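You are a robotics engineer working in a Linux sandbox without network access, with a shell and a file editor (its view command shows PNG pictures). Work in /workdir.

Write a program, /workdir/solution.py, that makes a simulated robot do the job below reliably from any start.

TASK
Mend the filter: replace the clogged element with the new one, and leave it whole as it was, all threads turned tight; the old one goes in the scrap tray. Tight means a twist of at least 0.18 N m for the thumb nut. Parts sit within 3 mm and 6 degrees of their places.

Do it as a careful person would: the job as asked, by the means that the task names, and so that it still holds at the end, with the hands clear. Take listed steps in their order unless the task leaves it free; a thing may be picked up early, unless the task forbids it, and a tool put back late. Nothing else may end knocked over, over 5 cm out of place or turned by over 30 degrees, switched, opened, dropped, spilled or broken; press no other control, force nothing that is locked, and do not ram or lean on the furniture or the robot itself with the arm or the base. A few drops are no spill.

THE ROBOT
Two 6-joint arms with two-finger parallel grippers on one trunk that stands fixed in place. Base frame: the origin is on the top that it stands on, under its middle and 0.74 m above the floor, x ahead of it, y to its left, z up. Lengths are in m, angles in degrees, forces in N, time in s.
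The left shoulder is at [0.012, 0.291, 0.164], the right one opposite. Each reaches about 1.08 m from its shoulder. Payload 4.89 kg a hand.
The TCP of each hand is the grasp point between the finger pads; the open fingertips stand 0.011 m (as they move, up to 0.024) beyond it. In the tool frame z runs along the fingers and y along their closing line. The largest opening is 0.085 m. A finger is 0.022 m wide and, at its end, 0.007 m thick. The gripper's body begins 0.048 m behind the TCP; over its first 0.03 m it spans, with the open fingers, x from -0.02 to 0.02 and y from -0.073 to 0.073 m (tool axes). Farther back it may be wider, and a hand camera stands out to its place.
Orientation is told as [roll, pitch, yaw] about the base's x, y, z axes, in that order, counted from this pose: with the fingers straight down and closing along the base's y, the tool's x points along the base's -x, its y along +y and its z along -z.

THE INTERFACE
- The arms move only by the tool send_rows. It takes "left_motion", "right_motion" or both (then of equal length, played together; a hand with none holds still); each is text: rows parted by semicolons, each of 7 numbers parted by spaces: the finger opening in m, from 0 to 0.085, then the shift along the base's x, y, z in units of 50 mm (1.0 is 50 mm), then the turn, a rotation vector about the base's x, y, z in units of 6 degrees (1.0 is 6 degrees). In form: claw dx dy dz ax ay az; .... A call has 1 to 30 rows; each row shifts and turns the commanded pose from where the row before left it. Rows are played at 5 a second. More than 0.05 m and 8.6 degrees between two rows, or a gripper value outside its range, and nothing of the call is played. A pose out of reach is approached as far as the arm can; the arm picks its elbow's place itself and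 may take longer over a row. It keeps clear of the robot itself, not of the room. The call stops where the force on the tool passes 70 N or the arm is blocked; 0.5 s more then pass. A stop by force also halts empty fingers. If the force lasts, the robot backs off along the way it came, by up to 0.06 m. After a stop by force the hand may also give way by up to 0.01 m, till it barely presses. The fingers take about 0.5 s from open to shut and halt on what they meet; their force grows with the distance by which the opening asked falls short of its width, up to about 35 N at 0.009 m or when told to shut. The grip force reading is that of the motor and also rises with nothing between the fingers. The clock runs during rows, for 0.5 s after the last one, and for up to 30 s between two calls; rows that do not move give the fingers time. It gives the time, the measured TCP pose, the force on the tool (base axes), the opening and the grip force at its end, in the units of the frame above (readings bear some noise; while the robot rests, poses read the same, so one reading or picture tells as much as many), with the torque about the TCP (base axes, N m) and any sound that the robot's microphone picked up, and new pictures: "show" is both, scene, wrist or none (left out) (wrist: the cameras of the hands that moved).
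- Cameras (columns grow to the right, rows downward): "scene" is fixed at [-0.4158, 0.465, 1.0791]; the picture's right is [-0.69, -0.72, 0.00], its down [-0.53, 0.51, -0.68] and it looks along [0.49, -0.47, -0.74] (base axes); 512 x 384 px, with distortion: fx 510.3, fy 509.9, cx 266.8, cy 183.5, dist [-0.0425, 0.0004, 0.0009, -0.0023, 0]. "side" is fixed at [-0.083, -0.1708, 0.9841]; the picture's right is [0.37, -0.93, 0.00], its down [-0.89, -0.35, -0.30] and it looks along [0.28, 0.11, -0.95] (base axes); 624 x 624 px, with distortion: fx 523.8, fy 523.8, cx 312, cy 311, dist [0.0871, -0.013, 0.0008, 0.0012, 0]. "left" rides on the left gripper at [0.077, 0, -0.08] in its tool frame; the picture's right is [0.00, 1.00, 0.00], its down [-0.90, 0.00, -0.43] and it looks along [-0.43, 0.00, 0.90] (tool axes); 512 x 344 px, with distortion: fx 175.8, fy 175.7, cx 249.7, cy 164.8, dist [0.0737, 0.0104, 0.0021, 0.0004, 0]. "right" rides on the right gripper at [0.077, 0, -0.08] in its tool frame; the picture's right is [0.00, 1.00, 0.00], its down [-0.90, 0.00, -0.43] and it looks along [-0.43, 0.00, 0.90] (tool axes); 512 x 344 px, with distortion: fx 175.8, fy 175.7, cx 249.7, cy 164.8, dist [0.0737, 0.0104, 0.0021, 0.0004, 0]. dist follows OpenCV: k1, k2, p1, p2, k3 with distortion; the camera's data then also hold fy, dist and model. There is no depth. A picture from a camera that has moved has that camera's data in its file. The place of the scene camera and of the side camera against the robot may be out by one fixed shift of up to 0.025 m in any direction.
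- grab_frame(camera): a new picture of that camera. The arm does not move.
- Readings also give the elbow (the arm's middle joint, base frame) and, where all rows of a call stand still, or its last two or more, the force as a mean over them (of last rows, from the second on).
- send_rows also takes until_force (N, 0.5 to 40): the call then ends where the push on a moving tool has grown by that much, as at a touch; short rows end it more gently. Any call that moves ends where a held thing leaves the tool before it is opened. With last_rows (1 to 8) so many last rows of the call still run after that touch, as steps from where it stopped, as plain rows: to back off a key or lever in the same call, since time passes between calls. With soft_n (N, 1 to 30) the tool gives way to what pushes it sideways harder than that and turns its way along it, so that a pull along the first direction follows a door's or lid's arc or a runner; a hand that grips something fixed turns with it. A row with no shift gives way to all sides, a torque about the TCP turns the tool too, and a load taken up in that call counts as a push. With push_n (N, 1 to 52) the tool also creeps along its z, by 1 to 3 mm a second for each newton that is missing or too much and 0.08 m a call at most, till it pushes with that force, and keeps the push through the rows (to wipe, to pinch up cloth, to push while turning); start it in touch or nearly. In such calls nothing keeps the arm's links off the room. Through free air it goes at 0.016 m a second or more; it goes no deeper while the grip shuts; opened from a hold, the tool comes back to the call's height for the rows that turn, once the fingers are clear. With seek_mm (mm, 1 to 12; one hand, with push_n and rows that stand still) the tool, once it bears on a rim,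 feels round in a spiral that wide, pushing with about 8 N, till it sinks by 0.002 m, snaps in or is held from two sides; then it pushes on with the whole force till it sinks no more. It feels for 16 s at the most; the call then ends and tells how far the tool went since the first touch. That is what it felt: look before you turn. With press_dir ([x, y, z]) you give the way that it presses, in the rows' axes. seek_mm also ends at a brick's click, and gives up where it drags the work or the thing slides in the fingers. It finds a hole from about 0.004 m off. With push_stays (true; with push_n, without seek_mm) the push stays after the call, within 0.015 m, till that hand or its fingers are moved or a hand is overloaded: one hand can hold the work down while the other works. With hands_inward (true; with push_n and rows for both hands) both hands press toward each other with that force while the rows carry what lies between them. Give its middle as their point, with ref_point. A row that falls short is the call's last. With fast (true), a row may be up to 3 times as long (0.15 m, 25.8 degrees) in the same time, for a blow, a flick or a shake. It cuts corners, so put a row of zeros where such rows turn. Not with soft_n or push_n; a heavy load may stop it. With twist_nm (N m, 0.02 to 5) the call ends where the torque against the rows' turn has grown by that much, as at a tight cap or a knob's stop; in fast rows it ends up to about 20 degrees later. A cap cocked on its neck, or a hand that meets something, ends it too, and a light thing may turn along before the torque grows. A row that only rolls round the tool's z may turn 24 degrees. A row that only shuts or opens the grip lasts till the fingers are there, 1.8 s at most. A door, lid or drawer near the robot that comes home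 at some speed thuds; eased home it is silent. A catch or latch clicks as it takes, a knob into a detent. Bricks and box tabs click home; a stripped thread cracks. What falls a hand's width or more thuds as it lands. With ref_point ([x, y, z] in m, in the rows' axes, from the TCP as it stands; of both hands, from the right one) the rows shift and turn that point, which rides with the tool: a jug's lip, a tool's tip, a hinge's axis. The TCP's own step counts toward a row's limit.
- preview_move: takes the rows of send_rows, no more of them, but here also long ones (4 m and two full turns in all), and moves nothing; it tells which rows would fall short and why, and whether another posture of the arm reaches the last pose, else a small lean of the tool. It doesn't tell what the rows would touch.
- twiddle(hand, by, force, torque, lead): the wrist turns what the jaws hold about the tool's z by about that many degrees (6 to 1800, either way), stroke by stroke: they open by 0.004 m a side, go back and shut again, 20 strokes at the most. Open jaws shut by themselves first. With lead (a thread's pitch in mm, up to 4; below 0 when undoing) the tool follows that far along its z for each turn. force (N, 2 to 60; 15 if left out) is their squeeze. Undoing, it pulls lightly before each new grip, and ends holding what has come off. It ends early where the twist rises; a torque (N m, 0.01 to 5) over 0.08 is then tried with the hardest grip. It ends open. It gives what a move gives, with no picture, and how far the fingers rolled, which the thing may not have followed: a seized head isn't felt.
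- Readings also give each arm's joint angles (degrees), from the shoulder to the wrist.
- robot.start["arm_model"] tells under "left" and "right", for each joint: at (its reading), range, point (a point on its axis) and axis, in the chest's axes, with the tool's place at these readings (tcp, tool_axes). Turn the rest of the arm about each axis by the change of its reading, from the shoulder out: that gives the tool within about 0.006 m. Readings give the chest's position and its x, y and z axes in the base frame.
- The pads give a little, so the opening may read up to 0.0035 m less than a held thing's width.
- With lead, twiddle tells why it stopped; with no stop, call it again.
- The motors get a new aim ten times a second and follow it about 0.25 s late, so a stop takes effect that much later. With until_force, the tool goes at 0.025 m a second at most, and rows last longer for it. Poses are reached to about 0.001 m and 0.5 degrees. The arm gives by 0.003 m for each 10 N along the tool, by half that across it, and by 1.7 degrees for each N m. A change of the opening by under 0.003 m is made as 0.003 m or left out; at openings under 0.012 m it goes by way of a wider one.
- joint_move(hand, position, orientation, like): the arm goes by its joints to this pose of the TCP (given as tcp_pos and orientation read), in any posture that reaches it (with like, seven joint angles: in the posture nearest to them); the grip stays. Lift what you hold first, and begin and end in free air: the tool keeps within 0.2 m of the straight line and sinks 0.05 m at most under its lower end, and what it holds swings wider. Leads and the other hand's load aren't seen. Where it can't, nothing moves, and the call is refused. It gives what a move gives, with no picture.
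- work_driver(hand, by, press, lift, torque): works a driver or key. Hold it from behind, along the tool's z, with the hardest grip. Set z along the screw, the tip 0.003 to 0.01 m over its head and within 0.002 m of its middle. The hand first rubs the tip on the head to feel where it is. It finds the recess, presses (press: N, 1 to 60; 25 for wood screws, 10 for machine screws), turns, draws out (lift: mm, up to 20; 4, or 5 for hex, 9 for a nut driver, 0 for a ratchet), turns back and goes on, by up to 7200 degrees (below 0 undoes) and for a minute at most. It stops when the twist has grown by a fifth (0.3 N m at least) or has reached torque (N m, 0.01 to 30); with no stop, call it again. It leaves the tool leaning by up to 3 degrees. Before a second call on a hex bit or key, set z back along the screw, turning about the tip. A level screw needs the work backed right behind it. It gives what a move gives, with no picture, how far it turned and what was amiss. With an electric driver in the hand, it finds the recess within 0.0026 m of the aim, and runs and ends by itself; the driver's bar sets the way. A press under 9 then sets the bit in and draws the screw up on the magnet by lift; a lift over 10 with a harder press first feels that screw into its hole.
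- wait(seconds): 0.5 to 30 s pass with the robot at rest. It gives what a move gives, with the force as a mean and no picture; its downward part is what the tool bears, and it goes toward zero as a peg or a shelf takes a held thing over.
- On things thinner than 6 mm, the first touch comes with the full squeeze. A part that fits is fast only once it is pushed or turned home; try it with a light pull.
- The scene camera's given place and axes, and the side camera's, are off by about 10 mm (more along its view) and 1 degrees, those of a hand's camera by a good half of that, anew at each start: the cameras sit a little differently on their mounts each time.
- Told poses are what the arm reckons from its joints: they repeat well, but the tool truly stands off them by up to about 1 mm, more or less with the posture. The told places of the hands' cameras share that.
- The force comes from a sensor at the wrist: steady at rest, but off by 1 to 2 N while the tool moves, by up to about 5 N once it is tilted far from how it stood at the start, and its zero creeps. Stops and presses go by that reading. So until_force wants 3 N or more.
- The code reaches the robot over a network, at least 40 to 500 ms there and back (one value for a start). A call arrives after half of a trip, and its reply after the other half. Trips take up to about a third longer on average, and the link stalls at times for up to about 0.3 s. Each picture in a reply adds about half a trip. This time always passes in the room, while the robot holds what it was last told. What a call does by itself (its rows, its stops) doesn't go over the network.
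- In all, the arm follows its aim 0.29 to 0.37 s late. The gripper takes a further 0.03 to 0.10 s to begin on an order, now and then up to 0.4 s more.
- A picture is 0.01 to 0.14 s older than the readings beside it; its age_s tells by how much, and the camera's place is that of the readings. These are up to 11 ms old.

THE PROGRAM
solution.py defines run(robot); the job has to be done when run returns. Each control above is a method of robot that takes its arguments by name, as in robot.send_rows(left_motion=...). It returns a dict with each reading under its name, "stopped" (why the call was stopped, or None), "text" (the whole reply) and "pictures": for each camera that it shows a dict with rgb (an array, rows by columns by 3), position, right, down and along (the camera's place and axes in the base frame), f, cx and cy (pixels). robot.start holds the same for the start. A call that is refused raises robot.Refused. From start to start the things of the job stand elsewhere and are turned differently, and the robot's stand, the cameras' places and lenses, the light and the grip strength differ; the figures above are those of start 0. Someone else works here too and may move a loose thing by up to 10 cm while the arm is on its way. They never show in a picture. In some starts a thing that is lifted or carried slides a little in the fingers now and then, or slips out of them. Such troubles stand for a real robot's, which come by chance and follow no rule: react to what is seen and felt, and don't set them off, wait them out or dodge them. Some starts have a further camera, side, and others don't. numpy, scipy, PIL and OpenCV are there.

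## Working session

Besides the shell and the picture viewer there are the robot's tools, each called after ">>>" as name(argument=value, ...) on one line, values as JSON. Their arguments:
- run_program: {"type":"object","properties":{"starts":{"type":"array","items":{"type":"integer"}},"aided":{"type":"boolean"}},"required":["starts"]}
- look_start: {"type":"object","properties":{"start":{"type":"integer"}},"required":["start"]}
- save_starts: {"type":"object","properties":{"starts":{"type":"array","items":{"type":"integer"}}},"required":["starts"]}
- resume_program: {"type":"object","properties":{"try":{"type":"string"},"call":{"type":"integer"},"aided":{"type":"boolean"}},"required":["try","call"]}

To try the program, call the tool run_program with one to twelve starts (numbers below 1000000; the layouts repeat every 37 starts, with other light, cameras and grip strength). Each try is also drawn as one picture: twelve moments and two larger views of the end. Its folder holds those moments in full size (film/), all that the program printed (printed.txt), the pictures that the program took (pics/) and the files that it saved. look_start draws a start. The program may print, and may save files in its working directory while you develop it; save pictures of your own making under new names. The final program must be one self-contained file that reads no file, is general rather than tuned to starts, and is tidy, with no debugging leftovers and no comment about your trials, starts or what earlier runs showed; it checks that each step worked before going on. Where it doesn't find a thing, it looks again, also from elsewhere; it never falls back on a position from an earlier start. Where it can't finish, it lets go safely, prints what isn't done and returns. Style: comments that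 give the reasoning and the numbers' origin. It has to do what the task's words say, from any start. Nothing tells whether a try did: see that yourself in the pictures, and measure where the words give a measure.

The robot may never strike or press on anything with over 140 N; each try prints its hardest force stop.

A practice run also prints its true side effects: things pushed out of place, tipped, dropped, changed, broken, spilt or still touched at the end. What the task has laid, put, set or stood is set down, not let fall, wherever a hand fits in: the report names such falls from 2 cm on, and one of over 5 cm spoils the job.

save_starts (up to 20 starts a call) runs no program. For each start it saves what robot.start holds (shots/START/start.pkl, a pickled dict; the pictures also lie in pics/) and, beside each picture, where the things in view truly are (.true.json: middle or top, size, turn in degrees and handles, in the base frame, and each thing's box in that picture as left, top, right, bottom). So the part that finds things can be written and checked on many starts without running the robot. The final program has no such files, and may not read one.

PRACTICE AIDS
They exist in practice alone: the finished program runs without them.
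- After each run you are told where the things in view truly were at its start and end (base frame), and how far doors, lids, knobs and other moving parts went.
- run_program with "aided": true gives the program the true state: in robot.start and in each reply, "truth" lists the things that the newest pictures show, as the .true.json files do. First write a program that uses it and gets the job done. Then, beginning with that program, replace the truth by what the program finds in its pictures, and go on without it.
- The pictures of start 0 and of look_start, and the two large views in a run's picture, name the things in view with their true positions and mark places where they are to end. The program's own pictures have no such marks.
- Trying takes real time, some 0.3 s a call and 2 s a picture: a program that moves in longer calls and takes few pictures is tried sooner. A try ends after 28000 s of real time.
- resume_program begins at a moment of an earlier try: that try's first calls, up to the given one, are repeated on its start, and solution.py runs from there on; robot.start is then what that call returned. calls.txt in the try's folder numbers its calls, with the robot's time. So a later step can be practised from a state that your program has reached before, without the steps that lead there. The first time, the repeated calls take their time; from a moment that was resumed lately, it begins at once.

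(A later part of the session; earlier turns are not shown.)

```bash
cd /workdir; ./build.sh; cp core.py solution.py; wc -l src/*; cat build.sh sub.py; cat src/a_geom.py
```

```text
  383 src/a_geom.py
  414 src/b_see.py
  120 src/c_hand.py
  745 src/d_job.py
   49 src/e_dev.py
 1711 total
#!/bin/bash
cd /workdir; cat src/0_*.py src/[a-e]_*.py > core.py 2>/dev/null; true
def sub(f, a, b, many=False):
    f='/workdir/src/'+{'a':'a_geom','b':'b_see','c':'c_hand','d':'d_job','e':'e_dev'}[f]+'.py'
    s=open(f).read(); assert s.count(a)==1 or (many and s.count(a)),(f,a,s.count(a))
    open(f,'w').write(s.replace(a,b))
def span(f, a, z, b):
    f='/workdir/src/'+{'a':'a_geom','b':'b_see','c':'c_hand','d':'d_job','e':'e_dev'}[f]+'.py'
    s=open(f).read(); assert s.count(a)==1,(f,a,s.count(a))
    i=s.index(a); j=s.index(z,i) if z else len(s)
    open(f,'w').write(s[:i]+b+s[j:])
import contextlib
import itertools
from dataclasses import dataclass

import cv2
import numpy as np
from scipy import ndimage, optimize
from scipy.spatial.transform import Rotation

# ---------------------------------------------------------------------------------------------
# Sizes. Metres, degrees and newtons in the base frame; the bench top is z = 0.
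# A pose is [x, y, z, roll, pitch, yaw] of the TCP; a positive pitch raises the hand's camera.
# A lie is [x, y, z] of a part's middle and then its axis, from its foot to its top.
# ---------------------------------------------------------------------------------------------


@dataclass(frozen=True)
class Part:
    """A round part that sits on the filter's stud."""
    name: str
    radius: float   # outer radius
    height: float
    home: float     # height of its top when it sits in its place on the filter
    width: float    # diameter where the fingers take it
    bite: float     # how far below its top the fingertips reach
    reversible: bool    # whether its two ends are alike


# The stack from the top down. The bites give the pads a hold without touching the part below.
NUT = Part('thumb nut', 0.015, 0.015, 0.1112, 0.030, 0.012, False)
BOWL = Part('bowl', 0.0265, 0.0645, 0.0965, 0.053, 0.024, False)
SEAT = Part('spring seat', 0.015, 0.012, 0.092, 0.019, 0.008, False)
OLD = Part('clogged element', 0.020, 0.048, 0.080, 0.040, 0.022, True)
NEW = Part('new element', 0.020, 0.048, 0.080, 0.040, 0.022, True)
STACK = (NUT, BOWL, SEAT, OLD)
TIGHT = 0.18        # N m, as the task asks of the nut

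BENCH_EDGE = -0.08  # x of the edge behind the robot
STUD_TOP = 0.108
HOUSING_RADIUS, HOUSING_TOP = 0.031, 0.036
PLATE = np.array([0.04, 0.06])          # half sizes of the filter's blue base plate
PLATE_TOP, BOLT_TOP, PIPE_TOP = 0.006, 0.012, 0.025
TRAY = np.array([0.065, 0.05])          # half sizes of the scrap tray, over its walls
TRAY_RIM, TRAY_FLOOR, TRAY_WALL = 0.026, 0.004, 0.006
# The leaflet is an A3 card leaning on a strut. Its frame lies at the middle of its lower edge.
CARD_HALF, CARD_LEAN, CARD_TOP, CARD_BACK = 0.21, 0.145, 0.265, 0.193

# The arm's lengths, from robot.start["arm_model"].
SHOULDER = np.array([0.06, 0.42, 0.164])
UPPER_ARM, FOREARM, WRIST_ASIDE, WRIST_AHEAD, WRIST_UP = 0.425, 0.392, 0.134, 0.1, 0.242
FOLDED = 0.16       # the elbow's stop keeps the wrist at least this far from the shoulder
ROLL_LIMIT = 170    # the last joint ends at 175 degrees
PITCHES = -35, 50   # between these the camera and the wrist stay off the bench
WALL_LIMIT = 0.38   # the wall stands about 0.5 ahead; the wrist goes no farther than this
UP = np.array([0.0, 0.0, 1.0])

AMPLE = 0.025       # a clearance beyond which more is not worth a detour
CARRY = 0.015       # the clearance at which a part is carried over the bench and past things
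SCANT = 0.003       # the least clearance at which a move is still made
FINGER_ROOM = 0.018     # how much wider than a part the fingers open to come down round it
SKEW = 0.4          # the sine of the angle by which the pads can square a part up as they shut


def pose_at(xy, z, yaw, pitch=0.0):
    return np.array([xy[0], xy[1], z, 0.0, pitch, yaw])


def tool_axes(poses):
    """The tool's axes, as columns, at one pose or at many."""
    turn = Rotation.from_euler('xyz', np.asarray(poses)[..., 3:], degrees=True)
    return turn.as_matrix() * [-1, 1, -1]


def unit(vectors):
    return vectors / (np.linalg.norm(vectors, axis=-1, keepdims=True) + 1e-12)


def heading(degrees):
    return np.array([np.cos(np.radians(degrees)), np.sin(np.radians(degrees))])


def ring(radius, count=24):
    return radius * heading(np.arange(count) * 360 / count).T


def circle(middle, axis, radius):
    return middle + ring(radius, 12) @ np.linalg.svd([axis])[2][1:]


def raised(xy, z):
    return np.concatenate([xy, np.broadcast_to(z, np.shape(xy)[:-1])[..., None]], -1)


def into(points, frame):
    """The xy of points in the frame (x, y, turn) of a thing that stands on the bench."""
    c, s = heading(frame[2])
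    return (points[..., :2] - frame[:2]) @ np.array([[c, -s], [s, c]])


def out_of(points, frame):
    c, s = heading(frame[2])
    return np.asarray(points) @ np.array([[c, s], [-s, c]]) + frame[:2]


def tip_reach(opening):
    """How far the fingertips stand beyond the TCP: their linkage swings forward as it shuts."""
    return np.interp(opening, [0, 0.018, 0.03, 0.04, 0.053, 0.07, 0.085],
                     [0.0244, 0.0244, 0.0237, 0.0226, 0.0205, 0.0165, 0.011])


def tip_drop(opening, pitch):
    """How far below the TCP the lowest corner of a finger, 0.022 wide, is."""
    return heading(abs(pitch)) @ [tip_reach(opening), 0.011]


def lifted(pose, rise):
    return pose + [0, 0, rise, 0, 0, 0]


def grip_height(part, top):
    """The TCP's height for holding a part whose top lies at the given height."""
    return top - part.bite + tip_reach(part.width)


def standing(part, xy, top=None):
    """The lie of an upright part: on the bench, unless the height of its top is given."""
    return np.r_[xy, (top or part.height) - part.height / 2, UP]


def top_of(part, lie):
    return lie[2] + part.height / 2


def rest_height(part, axes):
    """How high the middle of a part is above what it rests on, with its axis so tilted."""
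    up = axes[..., 2]
    across = np.sqrt(np.maximum(1 - up ** 2, 0))
    rims = [(part.radius, 0), (part.width / 2, part.height)]
    return np.max([r * across + (part.height / 2 - level) * up for r, level in rims], 0)


@dataclass
class Load:
    """A part in the fingers."""
    part: Part
    width: float        # between the pads
    lie: np.ndarray     # in the tool's frame

    @classmethod
    def by_top(cls, part):
        depth = tip_reach(part.width) - part.bite + part.height / 2
        return cls(part, part.width, np.array([0, 0, depth, 0, 0, -1.0]))

    def way_up(self):
        """How to set it down as upright as the wrist allows: (pitch, the tilt left, next hold).

        The next hold is the pitch and the change of yaw with which to take it again, or None.
        """
        x, y, z = self.lie[3:]
        if abs(y) > SKEW:   # held askew or by its ends, it can only be moved
            return 0, 100, (-20, -90 * np.sign(y))
        wanted = np.degrees(np.arctan2(x, -z))
        pitch = np.clip(5 * round(wanted / 5), *PITCHES)
        if abs(wanted - pitch) < 26:    # every part falls back on its foot from over 30 degrees
            return pitch, abs(wanted - pitch), None
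        return pitch, abs(wanted - pitch), (-20 if wanted > pitch else 35, 0)


def holds(part, lie, floor):
    """Ways to take a part however it lies, as (pose, load, cost). The fingers close level.

    The cost is mainly the tilt that would be left on setting the part down.
    """
    along = np.degrees(np.arctan2(lie[4], lie[3]))
    axes = [lie[3:], -lie[3:]] if part.reversible and abs(lie[5]) < 0.9 else [lie[3:]]
    turns, pitches, shifts = range(-450, 451, 15), (-35, -20, 0, 20, 35), (0, -0.007, 0.007)
    for axis, turn, pitch, aside in itertools.product(axes, turns, pitches, shifts):
        pose = pose_at([0, 0], 0, along + turn, pitch)
        tool = tool_axes(pose)
        skew = min(abs(tool[:, 1] @ axis), 1)
        width = 2 * part.radius * np.sqrt(1 - skew ** 2) + part.height * skew
        if width + FINGER_ROOM > 0.085:
            continue
        point = lie[:3]
        if skew < SKEW:     # a hold near the end that is to be uppermost keeps the hand off the bench
            point = point + axis * np.sign(axis[2] + 0.7) * max(part.height / 2 - 0.014, 0)
        # The point comes 8 mm in from the fingertips; the pads are wide enough to be set aside.
        pose[:3] = point + tool @ [aside, 0, 0.008 - tip_reach(width)]
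        pose[2] = max(pose[2], floor + 0.002 + tip_drop(width, pitch))
        load = Load(part, width, np.r_[(lie[:3] - pose[:3]) @ tool, axis @ tool])
        _, tilt, next_hold = load.way_up()
        awkward = abs(pitch) / 10 + 1000 * abs(aside) + 100 * min(skew, 1 - skew)
        yield pose, load, max(tilt, 10) + 40 * bool(next_hold) + awkward


# ---------------------------------------------------------------------------------------------
# Keeping clear. The robot minds only its own links, so the arm is modelled as a set of balls
# and everything round it by its distance function.
# ---------------------------------------------------------------------------------------------


def rod_distance(points, a, b):
    along = np.sum((points - a) * (b - a), -1) / np.sum((b - a) ** 2, -1)
    return np.linalg.norm(points - a - np.clip(along, 0, 1)[..., None] * (b - a), axis=-1)


def block_distance(*excess):
    """Distance from a block, given how far the points lie outside it along each of its axes."""
    excess = np.stack(excess)
    return np.linalg.norm(np.maximum(excess, 0), axis=0) + np.minimum(excess.max(0), 0)


def post_distance(points, xy, radius, top):
    return block_distance(np.linalg.norm(points[..., :2] - xy, axis=-1) - radius,
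                          points[..., 2] - top)


def part_distance(points, part, lie):
    along = (points - lie[:3]) @ lie[3:]
    across = np.linalg.norm(points - lie[:3] - along[..., None] * lie[3:], axis=-1)
    return block_distance(across - part.radius, np.abs(along) - part.height / 2)


def box_distance(points, frame, half, top):
    flat = np.abs(into(points, frame)) - half
    return block_distance(flat[..., 0], flat[..., 1], points[..., 2] - top)


def card_distance(points, frame):
    """Distance from the leaflet, taken as a solid wedge from its face back to its strut."""
    back, along = np.moveaxis(into(points, frame), -1, 0)
    section, ridge = np.stack([back, points[..., 2]], -1), np.array([CARD_LEAN, CARD_TOP])
    skin = np.minimum(rod_distance(section, np.zeros(2), ridge),
                      rod_distance(section, np.array([CARD_BACK, 0]), ridge))
    inside = points[..., 2] < np.interp(back, [0, CARD_LEAN, CARD_BACK], [0, CARD_TOP, 0])
    return block_distance(np.where(inside, -skin, skin), np.abs(along) - CARD_HALF)


def mast_distance(points):
    """Distance from the robot's own camera mast: its foot, its bracket and its leaning pole."""
    foot = post_distance(points, np.zeros(2), 0.053, 0.09)
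    bracket = box_distance(points, np.array([-0.03, 0, 0]), [0.096, 0.021], 0.102) - 0.005
    pole = rod_distance(points, np.array([0.01, 0, 0.1]), np.array([-0.1, 0, 0.75])) - 0.022
    return np.minimum(np.minimum(foot, bracket), pole)


def arm_rods(side, poses):
    """The arm's links as rods (end, end, radius), and how well each pose lies within reach."""
    camera, _, fingers = np.moveaxis(tool_axes(poses), -1, 0)
    wrist = poses[:, :3] - WRIST_UP * fingers
    shoulder = np.tile(SHOULDER * [1, side, 1], (len(poses), 1))
    dx, dy = (wrist - shoulder)[:, :2].T
    swing = np.arctan2(dy, dx) + side * np.arcsin(np.minimum(WRIST_ASIDE / np.hypot(dx, dy), 1))
    ahead = np.c_[np.cos(swing), np.sin(swing), 0 * swing]
    inward = side * np.cross(ahead, UP)
    link = unit(side * np.cross(inward, fingers))
    cuff = wrist - WRIST_AHEAD * link - WRIST_ASIDE * inward
    far, high = np.sum((cuff - shoulder) * ahead, 1), (cuff - shoulder)[:, 2]
    span = np.hypot(far, high)
    bend = (UPPER_ARM ** 2 + span ** 2 - FOREARM ** 2) / (2 * UPPER_ARM * span)
    lean = np.arctan2(far, high) - np.arccos(np.clip(bend, -1, 1))
    elbow = shoulder + UPPER_ARM * (np.sin(lean)[:, None] * ahead + np.cos(lean)[:, None] * UP)
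    rods = [(shoulder - 0.16 * UP, shoulder + 0.02 * UP, 0.065),
            (shoulder + 0.04 * inward, shoulder + 0.155 * inward, 0.06),
            (shoulder + 0.138 * inward, elbow + 0.138 * inward, 0.052),
            (elbow + 0.02 * inward, elbow + 0.15 * inward, 0.058),
            (elbow, cuff, 0.043),
            (cuff - 0.013 * inward, cuff + WRIST_ASIDE * inward, 0.042),
            (cuff + WRIST_ASIDE * inward, wrist + 0.01 * link, 0.042),
            (wrist - 0.02 * fingers, wrist + 0.15 * fingers, 0.044)]
    roll = np.arctan2(np.sum(np.cross(link, camera) * fingers, 1), -np.sum(link * camera, 1))
    roll = np.degrees(roll)
    roll += 360 * np.round((poses[:, 5] - np.degrees(swing) - roll) / 360)
    within = (span > FOLDED) & (span < UPPER_ARM + FOREARM - 0.02) & (np.abs(roll) < ROLL_LIMIT)
    return rods, within & (wrist[:, 0] < WALL_LIMIT)


def finger_balls(opening):
    """Rows [x, y, z, radius] in the tool's frame: for the two fingers, and for their links."""
    tip, half = tip_reach(opening), opening / 2
    finger = [[x, half + r - 0.001, tip - back, r] for x in (-0.007, 0, 0.007)
              for back, r in ((0.004, 0.005), (0.013, 0.005), (0.022, 0.006), (0.032, 0.007))]
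    links = [[0, half + 0.011, tip - 0.045, 0.014], [0, half + 0.02, tip - 0.055, 0.015],
             [0, 0.6 * half + 0.031, -0.058, 0.02], [0, 0.3 * half + 0.04, -0.08, 0.022]]
    return [balls + [[x, -y, z, r] for x, y, z, r in balls] for balls in (finger, links)]


def hand_balls(opening, load):
    """The balls of the whole hand, and how many of them, counted from the first, work low down."""
    low, links = finger_balls(opening)
    if load:
        part, middle, axis = load.part, load.lie[:3], load.lie[3:]
        levels = np.linspace(-1, 1, 5) * (part.height / 2 - 0.004)
        low += [[*point, 0.004] for level in levels
                for point in circle(middle + level * axis, axis, part.radius - 0.004)]
    camera = [[0.082, 0, -0.09, 0.032], [0.05, 0, -0.125, 0.025]]
    return np.array(low + links + camera), len(low)


class Bench:
    """What stands on the bench, as far as it is known."""

    def __init__(self):
        self.card = self.tray = self.plate = None   # frames (x, y, turn)
        self.lies = {}                              # of the parts that are not in a hand

    @property
    def stud(self):
        return self.plate[:2]

    def on_stud(self, lie):
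        return np.linalg.norm(lie[:2] - self.stud) < 0.008 and lie[5] > 0.9

    def in_tray(self, points, inset=0.0):
        return (np.abs(into(points, self.tray)) < TRAY - TRAY_WALL - inset).all(-1)

    def floor(self, part, xy):
        """The height of what this part would rest on at these places."""
        off = np.linalg.norm(xy - self.stud, axis=-1)
        tops = [TRAY_FLOOR * self.in_tray(xy), HOUSING_TOP * (off < HOUSING_RADIUS),
                PLATE_TOP * (np.abs(into(xy, self.plate)) < PLATE).all(-1)]
        tops += [other.home * (off < other.radius) for other, lie in self.lies.items()
                 if self.on_stud(lie)]
        return np.where(off < 0.005, part.home - part.height, np.max(tops, 0))

    def distance(self, points, ignore=()):
        """From the nearest thing; `ignore` may name parts, 'tray' and 'filter' (with its parts)."""
        gaps = [mast_distance(points)]
        if self.card is not None:
            gaps.append(card_distance(points, self.card) - 0.004)   # its place is less sure
        if self.tray is not None and 'tray' not in ignore:
            hollow = box_distance(points, self.tray, TRAY - TRAY_WALL, 1)
            gaps.append(np.maximum(box_distance(points, self.tray, TRAY, TRAY_RIM), -hollow))
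        if self.plate is not None and 'filter' not in ignore:
            gaps += [box_distance(points, self.plate, PLATE + 0.002, BOLT_TOP),
                     box_distance(points, self.plate, [0.01, PLATE[1] + 0.002], PIPE_TOP),
                     post_distance(points, self.stud, HOUSING_RADIUS, HOUSING_TOP),
                     post_distance(points, self.stud, 0.004, STUD_TOP)]
        gaps += [part_distance(points, part, lie) for part, lie in self.lies.items()
                 if part not in ignore and not ('filter' in ignore and self.on_stud(lie))]
        return np.min(gaps, 0)

    def clearance(self, side, poses, opening, other, load=None, ignore=()):
        """The room round one arm at each pose, the other arm being at the pose `other`.

        With 'bench' in `ignore` the fingers and their load may go down to the bench.
        """
        poses = np.atleast_2d(poses)
        rods, within = arm_rods(side, poses)
        balls, low = hand_balls(opening, load)
        hand = poses[:, None, :3] + np.einsum('nij,bj->nbi', tool_axes(poses), balls[:, :3])
        links = [np.linspace(a, b, 9, axis=1) for a, b, _ in rods[1:]]
        points = np.concatenate([hand] + links, 1)
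        radii = np.r_[balls[:, 3], np.repeat([r for _, _, r in rods[1:]], 9)]
        gaps = self.distance(points, ignore)
        first = low if 'bench' in ignore else 0
        gaps[:, first:] = np.minimum(gaps[:, first:], points[:, first:, 2])
        # The robot keeps 3 cm off these rods of the other arm, and about 1 cm off its own.
        for a, b, r in arm_rods(-side, other[None])[0]:
            gaps = np.minimum(gaps, rod_distance(points, a, b) - r - 0.03)
        gaps = np.minimum(gaps, np.linalg.norm(points - other[:3] - 0.05 * UP, axis=-1) - 0.12)
        for a, b, r in rods[:3]:
            own = rod_distance(hand, a[:, None], b[:, None]) - r - 0.01
            gaps[:, :len(balls)] = np.minimum(gaps[:, :len(balls)], own)
        return np.where(within, (gaps - radii).min(1), -1.0)


def between(*poses, step=0.012, turn=8):
    """Poses close together along the straight legs through the given ones."""
    legs = [np.array(poses[:1])]
    for a, b in zip(poses, poses[1:]):
        count = max(np.linalg.norm(b[:3] - a[:3]) / step, np.abs(b[3:] - a[3:]).max() / turn)
        legs.append(np.linspace(a, b, int(count) + 2)[1:])
    return np.concatenate(legs)


def bends(path):
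    """The poses of a path at which it does not just go straight on."""
    path = np.array(path)
    path = path[np.r_[True, np.abs(np.diff(path, axis=0)).max(1) > 1e-6]]
    steps = np.diff(path, axis=0)
    turning = np.abs(np.diff(steps, axis=0)).max(1) > 1e-6
    return [path[0], *path[1:-1][turning], path[-1]]
```

```bash
cd /workdir; cat src/b_see.py
```

```text
# ---------------------------------------------------------------------------------------------
# Seeing. Only the hands' cameras are used: the fixed ones are often hidden behind the arms.
# ---------------------------------------------------------------------------------------------

CELL = 0.004    # the grid on which things are first searched for
GRID = np.moveaxis(np.mgrid[-0.24:0.52:CELL, -0.44:0.44:CELL], 0, -1)


def ramp(values, low, high):
    return np.clip((values - low) / (high - low), 0, 1)


class Camera:
    """What is learnt about one hand's camera."""

    def __init__(self):
        self.mount = np.zeros(6)    # its true seat: shift and turn (radians) in its own axes
        self.grey = None            # the colour that it gives the grey bench


class View:
    """One picture, with maps of how yellow, red, blue and light each pixel is."""

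    def __init__(self, camera, picture):
        self.camera, self.picture = camera, picture
        self.position = np.array(picture['position'])
        self.axes = np.array([picture['right'], picture['down'], picture['along']])
        self.rgb = cv2.GaussianBlur(picture['rgb'].astype(np.float32), (0, 0), 0.6)
        if camera.grey is None:
            camera.grey = self.bench_colour()
        self.rgb *= 100 / camera.grey.astype(np.float32)
        r, g, b = np.moveaxis(self.rgb, -1, 0)
        top = self.rgb.max(-1) + 12     # the 12 keeps the grain of dark pixels from counting
        self.yellow = (np.minimum(r, g) - b) / top
        self.red = (r - np.maximum(g, b)) / top
        self.blue = (b - r) / top
        self.light = (r + g) / 200
        self.shades = np.dstack([np.log(self.light + 0.1), 2 * self.yellow, 2 * self.red])
        self.clear = np.ones(self.light.shape, np.uint8)    # 0 where the fingers are in the way
        self.changed = 1                                    # see compare()

    def bench_colour(self):
        """Much of what lies between the arms is bench, which is bluer than leaflet and floor."""
        points = raised(np.moveaxis(np.mgrid[-0.03:0.2:CELL, -0.3:0.3:CELL], 0, -1), 0)
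        colours = self.sample(self.rgb, points).reshape(-1, 3)
        colours = colours[colours[:, 1] > 0.6 * np.nanmedian(colours[:, 1])]
        order = np.argsort(colours[:, 2] / (colours[:, 0] + 1))
        return np.median(colours[order[int(0.5 * len(order)):int(0.8 * len(order))]], 0)

    def project(self, points, mount=None):
        """Pixels of points in the base frame; far off the picture for those not in front."""
        mount = self.camera.mount if mount is None else mount
        local = (points - self.position) @ self.axes.T - mount[:3]
        local = local @ Rotation.from_rotvec(mount[3:]).as_matrix()
        x, y = np.moveaxis(local[..., :2] / np.maximum(local[..., 2:], 1e-3), -1, 0)
        k1, k2, p1, p2, k3 = self.picture['dist']
        r2 = np.minimum(x * x + y * y, 4)
        radial = 1 + r2 * (k1 + r2 * (k2 + r2 * k3))
        u = x * radial + 2 * p1 * x * y + p2 * (r2 + 2 * x * x)
        v = y * radial + 2 * p2 * x * y + p1 * (r2 + 2 * y * y)
        pixels = np.stack([u * self.picture['f'] + self.picture['cx'],
                           v * self.picture['fy'] + self.picture['cy']], -1)
        return np.where((local[..., 2:] > 0.01) & (r2[..., None] < 4), pixels, -1000)

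    def sample(self, image, points):
        """A map's values at a table of points; NaN outside the picture."""
        pixels = self.project(points).astype(np.float32)
        return cv2.remap(image.astype(np.float32), pixels, None, cv2.INTER_LINEAR,
                         borderValue=[np.nan] * 3)

    def compare(self, earlier):
        """Map what has changed since an earlier picture from the same pose, give or take 2 pixels."""
        before = earlier.shades + np.median(self.shades - earlier.shades, (0, 1))   # the exposure
        low, high = cv2.erode(before, np.ones((5, 5))), cv2.dilate(before, np.ones((5, 5)))
        excess = np.abs(self.shades - np.clip(self.shades, low, high)).sum(-1)
        # Grain comes to about 0.01, and the grey nut on the grey bench to about 0.3.
        self.changed = cv2.dilate(np.uint8(cv2.blur(excess, (5, 5)) > 0.1), np.ones((13, 13)))

    def blank(self, mask, points):
        """Zero what lies within the outline of these points."""
        pixels = self.project(points)
        if pixels.min() > -1000:
            cv2.fillConvexPoly(mask, cv2.convexHull(pixels.round().astype(np.int32)), 0)

    def beside(self, card, parts=()):
        """A map that is 0 on the fingers, on the given (part, lie)s and on the leaflet.

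        The leaflet's drawings look just like the real things.
        """
        mask = self.clear.copy()
        face = card_points(card, *np.mgrid[0:1:15j, -1:1:20j])
        for i, j in np.ndindex(14, 19):
            self.blank(mask, face[i:i + 2, j:j + 2].reshape(-1, 3))
        for part, lie in parts:
            ends = lie[:3] + np.outer([-1, 1], lie[3:]) * (part.height / 2 + 0.002)
            self.blank(mask, np.vstack([circle(end, lie[3:], part.radius + 0.003) for end in ends]))
        return mask


def card_points(frame, up, along):
    """Points of the leaflet's face; `up` runs from 0 to 1 and `along` from -1 to 1."""
    return raised(out_of(np.stack([up * CARD_LEAN, along * CARD_HALF], -1), frame), up * CARD_TOP)


def outline(half, count=8):
    """Points round a rectangle."""
    corners = np.array([[1, 1], [-1, 1], [-1, -1], [1, -1], [1, 1]]) * half
    return np.concatenate([np.linspace(a, b, count, False) for a, b in zip(corners, corners[1:])])


def search(views, marks, turns=(0,), allowed=True):
    """The frame (x, y, turn) at which a pattern fits the views best, and its mean score.

    marks(view) lists the pattern as (map, height, points, weight): the map should be 1 at these
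    points where the weight is positive and 0 where it is negative. A thing fits in all views
    only at its true place and height, which is what tells it from look-alikes.
    """
    pad, (rows, columns) = 70, GRID.shape[:2]
    total = np.zeros((len(turns), rows, columns), np.float32)
    for view in views:
        score = np.zeros_like(total)
        for image, z, points, weight in marks(view):
            layer = np.pad(np.nan_to_num(view.sample(image, raised(GRID, z))), pad)
            layer *= weight / len(points)
            for k, turn in enumerate(turns):
                for i, j in np.rint(out_of(points, [0, 0, turn]) / CELL).astype(int) + pad:
                    score[k] += layer[i:i + rows, j:j + columns]
        total += np.maximum(score, 0) / len(views)
    total = ndimage.gaussian_filter(total, (0, 0.7, 0.7)) * allowed
    k, i, j = np.unravel_index(total.argmax(), total.shape)
    # The middle of the peak is finer than the grid.
    peak = np.maximum(total[k] - 0.85 * total[k, i, j] + 1e-9, 0)
    peak *= np.linalg.norm(GRID - GRID[i, j], axis=-1) < 0.03
    return np.r_[np.tensordot(peak, GRID) / peak.sum(), turns[k]], total[k, i, j]


def find_card(views):
    """The leaflet: cream just inside its lower and side edges, and not just outside."""
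    def marks(view):
        cream = ramp(view.yellow, 0.02, 0.07) * ramp(view.light, 0.6, 1.2)
        foot = np.linspace([0, -CARD_HALF], [0, CARD_HALF], 16)
        found = [(cream, 0.012, foot + [0.006, 0], 0.5), (cream, 0, foot - [0.01, 0], -0.5)]
        for up in np.linspace(0.1, 0.7, 5):
            for inset, weight in ((0.008, 0.1), (-0.008, -0.1)):
                edges = [[up * CARD_LEAN, way * (CARD_HALF - inset)] for way in (-1, 1)]
                found.append((cream, up * CARD_TOP, edges, weight))
        return found
    # It stands behind the work or behind the robot, and faces the work.
    turns = np.r_[-24:25:2, 156:205:2]
    facing = np.moveaxis((GRID - [0.05, 0]) @ heading(turns), -1, 0) > 0
    return search(views, marks, turns, facing)


def find_filter(views, card):
    """The filter: a blue plate under a dark nut, with the bowl's amber top round the nut."""
    def marks(view):
        blue = ramp(view.blue, 0.1, 0.22) * view.beside(card)
        amber = ramp(view.yellow, 0.1, 0.3) * view.beside(card)
        return [(blue, 0.004, outline(PLATE - 0.006), 0.8), (blue, 0, outline(PLATE + 0.01), -0.8),
                (amber, BOWL.home, ring(0.022), 0.6), (amber, NUT.home, ring(0.007), -0.6),
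                (amber, BOWL.home, ring(0.036), -0.3)]
    return search(views, marks, np.arange(-90, 90, 10))


def find_tray(views, card, allowed=True):
    """The tray: red along its rim and on its floor, and not round it."""
    def marks(view):
        red = ramp(view.red, 0.25, 0.4) * view.beside(card)
        return [(red, TRAY_RIM, outline(TRAY - 0.005), 0.7), (red, TRAY_FLOOR, ring(0.035), 0.3),
                (red, TRAY_RIM, outline(TRAY + 0.007), -0.7)]
    return search(views, marks, np.arange(-90, 90, 5), allowed)


def find_element(views, card):
    """The new element: from foot to top a purer yellow than any brass."""
    def marks(view):
        yellow = ramp(view.yellow, 0.3, 0.42) * view.beside(card)
        return [(yellow, NEW.height, ring(0.014), 0.7), (yellow, 0.01, ring(0.01), 0.3),
                (yellow, NEW.height / 2, ring(0.05), -1)]
    return search(views, marks)


# The circular edges that a part shows from above: (radius, depth below its top, weight).
ELEMENT_RIMS = [(0.02, 0, 2), (0.008, 0, 1)]
RIMS = {NUT: [(0.0143, 0, 2), (0.0034, 0, 1), (0.0143, NUT.height, 1)],
        BOWL: [(0.026, 0, 1), (0.0135, 0, 1), (0.0038, 0, 0.5)],
        SEAT: [(0.015, 0.009, 1), (0.0095, 0, 1), (0.0035, 0, 0.5)],
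        OLD: ELEMENT_RIMS, NEW: ELEMENT_RIMS}
FILTER_RIMS = RIMS[NUT] + [(0.026, NUT.home - BOWL.home, 1)]


def find_rims(view, rims, top, near, reach):
    """The middle of a set of level circles, within `reach` of `near`, and how well they fit.

    The picture is laid flat at each circle's height; edges count by running along the circle.
    The fit is about 1 for clean edges all round and about 0 for bench.
    """
    cell = 0.0005 if reach < 0.04 else 0.001
    span = int((max(radius for radius, _, _ in rims) + 0.003) / cell)
    half = int(reach / cell) + span
    offsets = np.moveaxis(np.mgrid[-half:half + 1, -half:half + 1], 0, -1) * cell
    local = offsets[half - span:half + span + 1, half - span:half + span + 1] @ [1, 1j]
    pixel = np.linalg.norm(view.position - raised(near, top)) / view.picture['f']
    score = 0
    for radius, depth, weight in rims:
        flat = view.sample(view.shades, raised(near + offsets, top - depth))
        flat = cv2.GaussianBlur(flat, (0, 0), max(0.6, 0.4 * pixel / cell))
        dx, dy = np.nan_to_num(np.gradient(flat, cell / pixel, axis=(0, 1)))
        # Squaring doubles the angles, so that an edge counts whichever side is the lighter.
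        edge = ((dx + 1j * dy) ** 2).sum(-1)
        edge /= (np.abs(edge) + 0.04 ** 2) ** 0.75 * 0.4
        band = np.exp(-((np.abs(local) - radius) / max(cell, 0.7 * pixel)) ** 2)
        if depth and radius == rims[0][0]:      # of a foot only the camera's side shows
            band *= (local / ((view.position[:2] - near) @ [1, 1j] + 1e-9)).real > 0
        kernel = band * np.exp(2j * np.angle(local)) * weight / band.sum()
        score = (score + cv2.filter2D(edge.real, -1, kernel.real)
                 + cv2.filter2D(edge.imag, -1, kernel.imag))
    score = score / sum(weight for _, _, weight in rims) * (np.linalg.norm(offsets, axis=-1) < reach)
    best = np.unravel_index(score.argmax(), score.shape)
    peak = np.maximum(score - 0.7 * score[best] + 1e-9, 0)
    peak *= np.linalg.norm(offsets - offsets[best], axis=-1) < 0.003
    return near + np.tensordot(peak, offsets) / peak.sum(), score[best]


def calibrate(sightings, guess):
    """Fit the camera's seat to pictures of the nut's top, and return that point's xy.

    Each sighting is (view, xy as found). The camera's error turns with the hand while the point
    stays, so sightings from different sides and heights tell the two apart.
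    """
    camera = sightings[0][0].camera
    seen = [view.project(raised(xy, NUT.home)) for view, xy in sightings]
    spread = np.r_[0.005, 0.005, 0.008, np.radians([0.6] * 3)]  # what the mount may be off by

    def misfit(unknown):
        top, mount = raised(unknown[6:], NUT.home), unknown[:6] * spread
        pixels = [view.project(top, mount) for view, _ in sightings]
        return np.r_[(np.array(pixels) - seen).ravel() / 0.3, 0.5 * unknown[:6]]

    fit = optimize.least_squares(misfit, np.r_[np.zeros(6), guess], loss='soft_l1',
                                 x_scale=[1] * 6 + [0.005] * 2)
    camera.mount = fit.x[:6] * spread
    dbg('  misfit', round(0.3 * np.abs(fit.fun[:-6]).max(), 2))
    return fit.x[6:]


def bare_bench(views):
    """The cells of the grid round which some view shows nothing but grey bench."""
    bare = np.zeros(GRID.shape[:2], bool)
    disc = np.linalg.norm(np.mgrid[-8:9, -8:9], axis=0) <= 8
    for view in views:
        tint = cv2.blur(view.blue, (3, 3))
        grey = (np.abs(tint) < 0.08) & (view.light > 0.35)
        seen = np.nan_to_num(view.sample(grey, raised(GRID, 0)))
        bare |= cv2.filter2D(seen, -1, disc / disc.sum()) > 0.97
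    return bare


# A part as it shows from any side: its widest drum (radius, from, to, counted from its foot), and
# circles (radius, level, the end from which it shows). The bowl's cap shows through its wall.
ELEMENT_SHAPE = (0.02, 0, 0.048), [(0.008, 0, -1), (0.008, 0.048, 1)]
SHAPES = {NUT: ((0.0147, 0.004, 0.015), [(0.009, 0, -1), (0.0034, 0, -1), (0.0034, 0.015, 1)]),
          BOWL: ((0.0262, 0, 0.064), [(0.0135, 0.064, 0), (0.0038, 0.064, 0)]),
          SEAT: ((0.015, 0, 0.0025), [(0.0035, 0, -1), (0.0095, 0.012, 1), (0.0035, 0.012, 1)]),
          OLD: ELEMENT_SHAPE, NEW: ELEMENT_SHAPE}
# Likenesses between what each part reaches when partly hidden and what the filter's fittings reach.
SURE = {NUT: 0.53, BOWL: 0.42, SEAT: 0.65, OLD: 0.4, NEW: 0.65}


def colour_of(part, view):
    """A map of how well each pixel's colour suits a part."""
    if part is NUT:     # black, but it shines: only darker than the bench round it; a brass hub
        bench = cv2.medianBlur(np.uint8(np.clip(80 * view.light, 1, 255)), 61) / 80
        black = ramp(-view.light / bench, -0.95, -0.6) * ramp(-np.abs(view.blue), -0.22, -0.12)
        return np.maximum(black, ramp(view.yellow, 0.15, 0.3))
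    if part is OLD:     # brown to black
        return np.maximum(ramp(-view.light, -0.35, -0.2), ramp(view.yellow, 0.04, 0.1))
    return ramp(view.yellow, 0.05, 0.2) if part is BOWL else ramp(view.yellow, 0.15, 0.3)


class Likeness:
    """Tells how well a view shows a part at given lies: about 0 for bench and 1 at best."""

    def __init__(self, view, part, mask):
        self.view, self.part = view, part
        blur = 0.14 / view.position[2]      # 0.8 mm on the bench, which smooths knurls and pleats
        dy, dx = np.gradient(cv2.GaussianBlur(view.shades, (0, 0), blur), axis=(0, 1))
        edge = ((dx + 1j * dy) ** 2).sum(-1)
        # Faint edges count as well, down to the picture's grain.
        edge /= ndimage.maximum_filter(np.abs(edge), 5) + (0.04 / (1 + blur)) ** 2
        maps = np.dstack([edge.real, edge.imag, colour_of(part, view)]) * mask[..., None]
        self.maps = cv2.GaussianBlur(np.dstack([maps, mask > 0]).astype(np.float32), (0, 0), 0.8)
        self.light = view.light * (mask > 0)

    def at(self, pixels, maps=None):
        x, y = pixels.real.astype(np.float32), pixels.imag.astype(np.float32)
        return cv2.remap(self.maps if maps is None else maps, x, y, cv2.INTER_LINEAR)

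    def curves(self, lies):
        """The part's edges as rows of complex pixels, each with a weight; its outline first."""
        (radius, low, high), circles = SHAPES[self.part]
        middle, axis = lies[:, None, :3], lies[:, None, 3:]
        above = np.sum((self.view.position - middle) * axis, -1, keepdims=True)
        aside = self.view.position - middle - above * axis
        u, v = unit(aside), np.cross(axis, unit(aside))

        def arc(r, level, about, half, count):
            angles = about + half * np.linspace(-1, 1, count)[:, None]
            points = r * (np.cos(angles) * u + np.sin(angles) * v)
            return self.view.project(points + middle + (level - self.part.height / 2) * axis) @ [1, 1j]

        # Of the drum's wall the camera sees this far round, to either side.
        wall = np.arccos(radius / np.maximum(np.linalg.norm(aside, axis=-1, keepdims=True), radius))
        near, far = np.where(above > 0, high, low), np.where(above > 0, low, high)
        back, front = arc(radius, near, np.pi, np.pi - wall, 13), arc(radius, far, 0, wall, 9)
        outline = np.hstack([back, np.linspace(back[:, -1], front[:, 0], 6, axis=1)[:, 1:-1],
                             front, np.linspace(front[:, -1], back[:, 0], 6, axis=1)[:, 1:]])
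        return [(outline, 1), (arc(radius, near, 0, wall, 9), 0.5)] + [
            (arc(r, level, 0, np.pi, 13), above[:, 0] * end >= 0) for r, level, end in circles]

    def __call__(self, lies):
        curves = self.curves(lies)
        points = np.hstack([(curve[:, 1:] + curve[:, :-1]) / 2 for curve, _ in curves])
        steps = np.hstack([np.diff(curve) * weight for curve, weight in curves]) + 1e-9
        normal, share = 1j * steps / np.abs(steps), np.abs(steps)
        share /= share.sum(1, keepdims=True)
        found = self.at(points)
        along = ((found[..., 0] + 1j * found[..., 1]) * normal.conj() ** 2).real
        edges, shown = np.sum(along * share, 1), np.sum(found[..., 3] * share, 1)
        # Edges that all run one way belong to something straight.
        edges -= 0.5 * np.abs(np.sum((along - edges[:, None]) * share * normal ** 2, 1))
        # The colour has to be there 2.5 pixels inside the outline, and not as far outside.
        points, normal, share = (a[:, :curves[0][0].shape[1] - 1] for a in (points, normal, share))
        middle = points.mean(1, keepdims=True)
        out = 2.5 * normal * np.sign(((points - middle) * normal.conj()).real)
        colour = (self.at(points - out) + self.at((points + middle) / 2)) / 2 - self.at(points + out)
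        fit = edges + 0.4 * np.sum(colour[..., 2] * share, 1) / share.sum(1)
        if self.part is NUT:    # in some lights little shows of it but its black hole
            for hole, shows in curves[-2:]:
                middle = hole[:, 1:].mean(1, keepdims=True)
                light = self.at(np.hstack([middle, 2 * hole - middle]), self.light) + 0.01
                fit += 0.25 * shows[:, 0] * ramp(light[:, 1:].min(1) / light[:, 0], 1, 2)
        return fit / np.maximum(shown, 0.67)    # a third of it may be hidden


def resting_lies(part, cells, bench):
    """The lies in which a part can come to rest at these places: on either end or on its side."""
    tilt = np.radians(122 if part is SEAT else 90)      # the seat leans on its narrower top
    turns = np.arange(0, 360, 20)
    axes = np.r_[[UP, -UP], raised(np.sin(tilt) * heading(turns).T, np.cos(tilt))]
    cells, axes = np.repeat(cells, len(axes), 0), np.tile(axes, (len(cells), 1))
    return np.c_[cells, bench.floor(part, cells) + rest_height(part, axes), axes]


def best_lie(likenesses, lies, bench):
    """The lie, at or near one of the given ones, that fits the likenesses best, and that fit."""
    part = likenesses[0].part

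    def fit(lies):
        batches = np.array_split(lies, len(lies) // 5000 + 1)
        fits = np.mean([np.concatenate([like(b) for b in batches]) for like in likenesses], 0)
        # The brass bolts and pipes on the filter's plate pass for small parts all too easily.
        return fits - 0.15 * (bench.floor(part, lies[:, :2]) == PLATE_TOP)

    # The best few of each tilt are shaken, ever more gently, into whatever fits better.
    fits = fit(lies)
    lies = np.concatenate([lies[np.argsort(-np.where(lies[:, 5] == up, fits, -9))[:8]]
                           for up in np.unique(lies[:, 5])])
    random = np.random.default_rng(0)
    for size in np.geomspace(1, 0.1, 20):
        tries = random.normal(0, size, (len(lies), 60, 6)) * [0.003, 0.003, 0.003, 0.15, 0.15, 0.15]
        tries[:, 0] = 0
        tries += lies[:, None]
        tries[..., 3:] = unit(tries[..., 3:])
        least = bench.floor(part, tries[..., :2]) + rest_height(part, tries[..., 3:])
        # One view cannot tell the height.
        tries[..., 2] = least if len(likenesses) == 1 else np.maximum(tries[..., 2], least - 0.003)
        fits = fit(tries.reshape(-1, 6)).reshape(len(lies), -1)
        lies, fits = tries[np.arange(len(lies)), fits.argmax(1)], fits.max(1)
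    return lies[fits.argmax()], fits.max()


def find_part(view, part, bench, but_not=()):
    """Where on the whole bench one view shows a part best, and that fit."""
    mask = view.beside(bench.card, [item for item in bench.lies.items() if item[0] is not part])
    colour = ndimage.maximum_filter(colour_of(part, view) * mask, 9)
    cells = GRID[view.sample(colour, raised(GRID, part.height / 2)) > 0.15]
    cells = cells[bench.distance(raised(cells, 0.012), [part, 'tray', 'filter']) > 0.008]
    cells = np.r_[cells[cells[:, 0] > BENCH_EDGE], [bench.stud]]
    feet = SHOULDER[:2] * [[1, 1], [1, -1]]
    for xy, radius in [(foot, 0.08) for foot in feet] + [(xy, 0.02) for xy in but_not]:
        cells = cells[np.linalg.norm(cells - xy, axis=1) > radius]
    if not len(cells):
        return None, 0
    # What has looked like this from the start is hardly a part that has gone astray since.
    likeness = Likeness(view, part, mask * (0.6 + 0.4 * view.changed))
    return best_lie([likeness], resting_lies(part, cells, bench), bench)


def find_near(views, part, xy, bench):
    """How a part lies within 0.03 of a place, going by close views from several sides; the fit."""
    cells = np.mgrid[-0.03:0.031:0.003, -0.03:0.031:0.003].reshape(2, -1).T
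    lies = resting_lies(part, xy + cells[np.linalg.norm(cells, axis=1) < 0.031], bench)
    if np.linalg.norm(xy - bench.stud) < 0.03:      # it may have caught on its way down the stud
        caught = [standing(part, bench.stud, part.home + up) for up in np.arange(0, 0.03, 0.002)]
        lies = np.r_[lies, caught]
    others = [(other, lie) for other, lie in bench.lies.items() if not bench.on_stud(lie)]
    likenesses = [Likeness(view, part, view.beside(bench.card, others)) for view in views]
    lie, fit = best_lie(likenesses, lies, bench)
    if part.reversible and lie[5] < 0:
        lie[3:] *= -1
    return lie, fit
```

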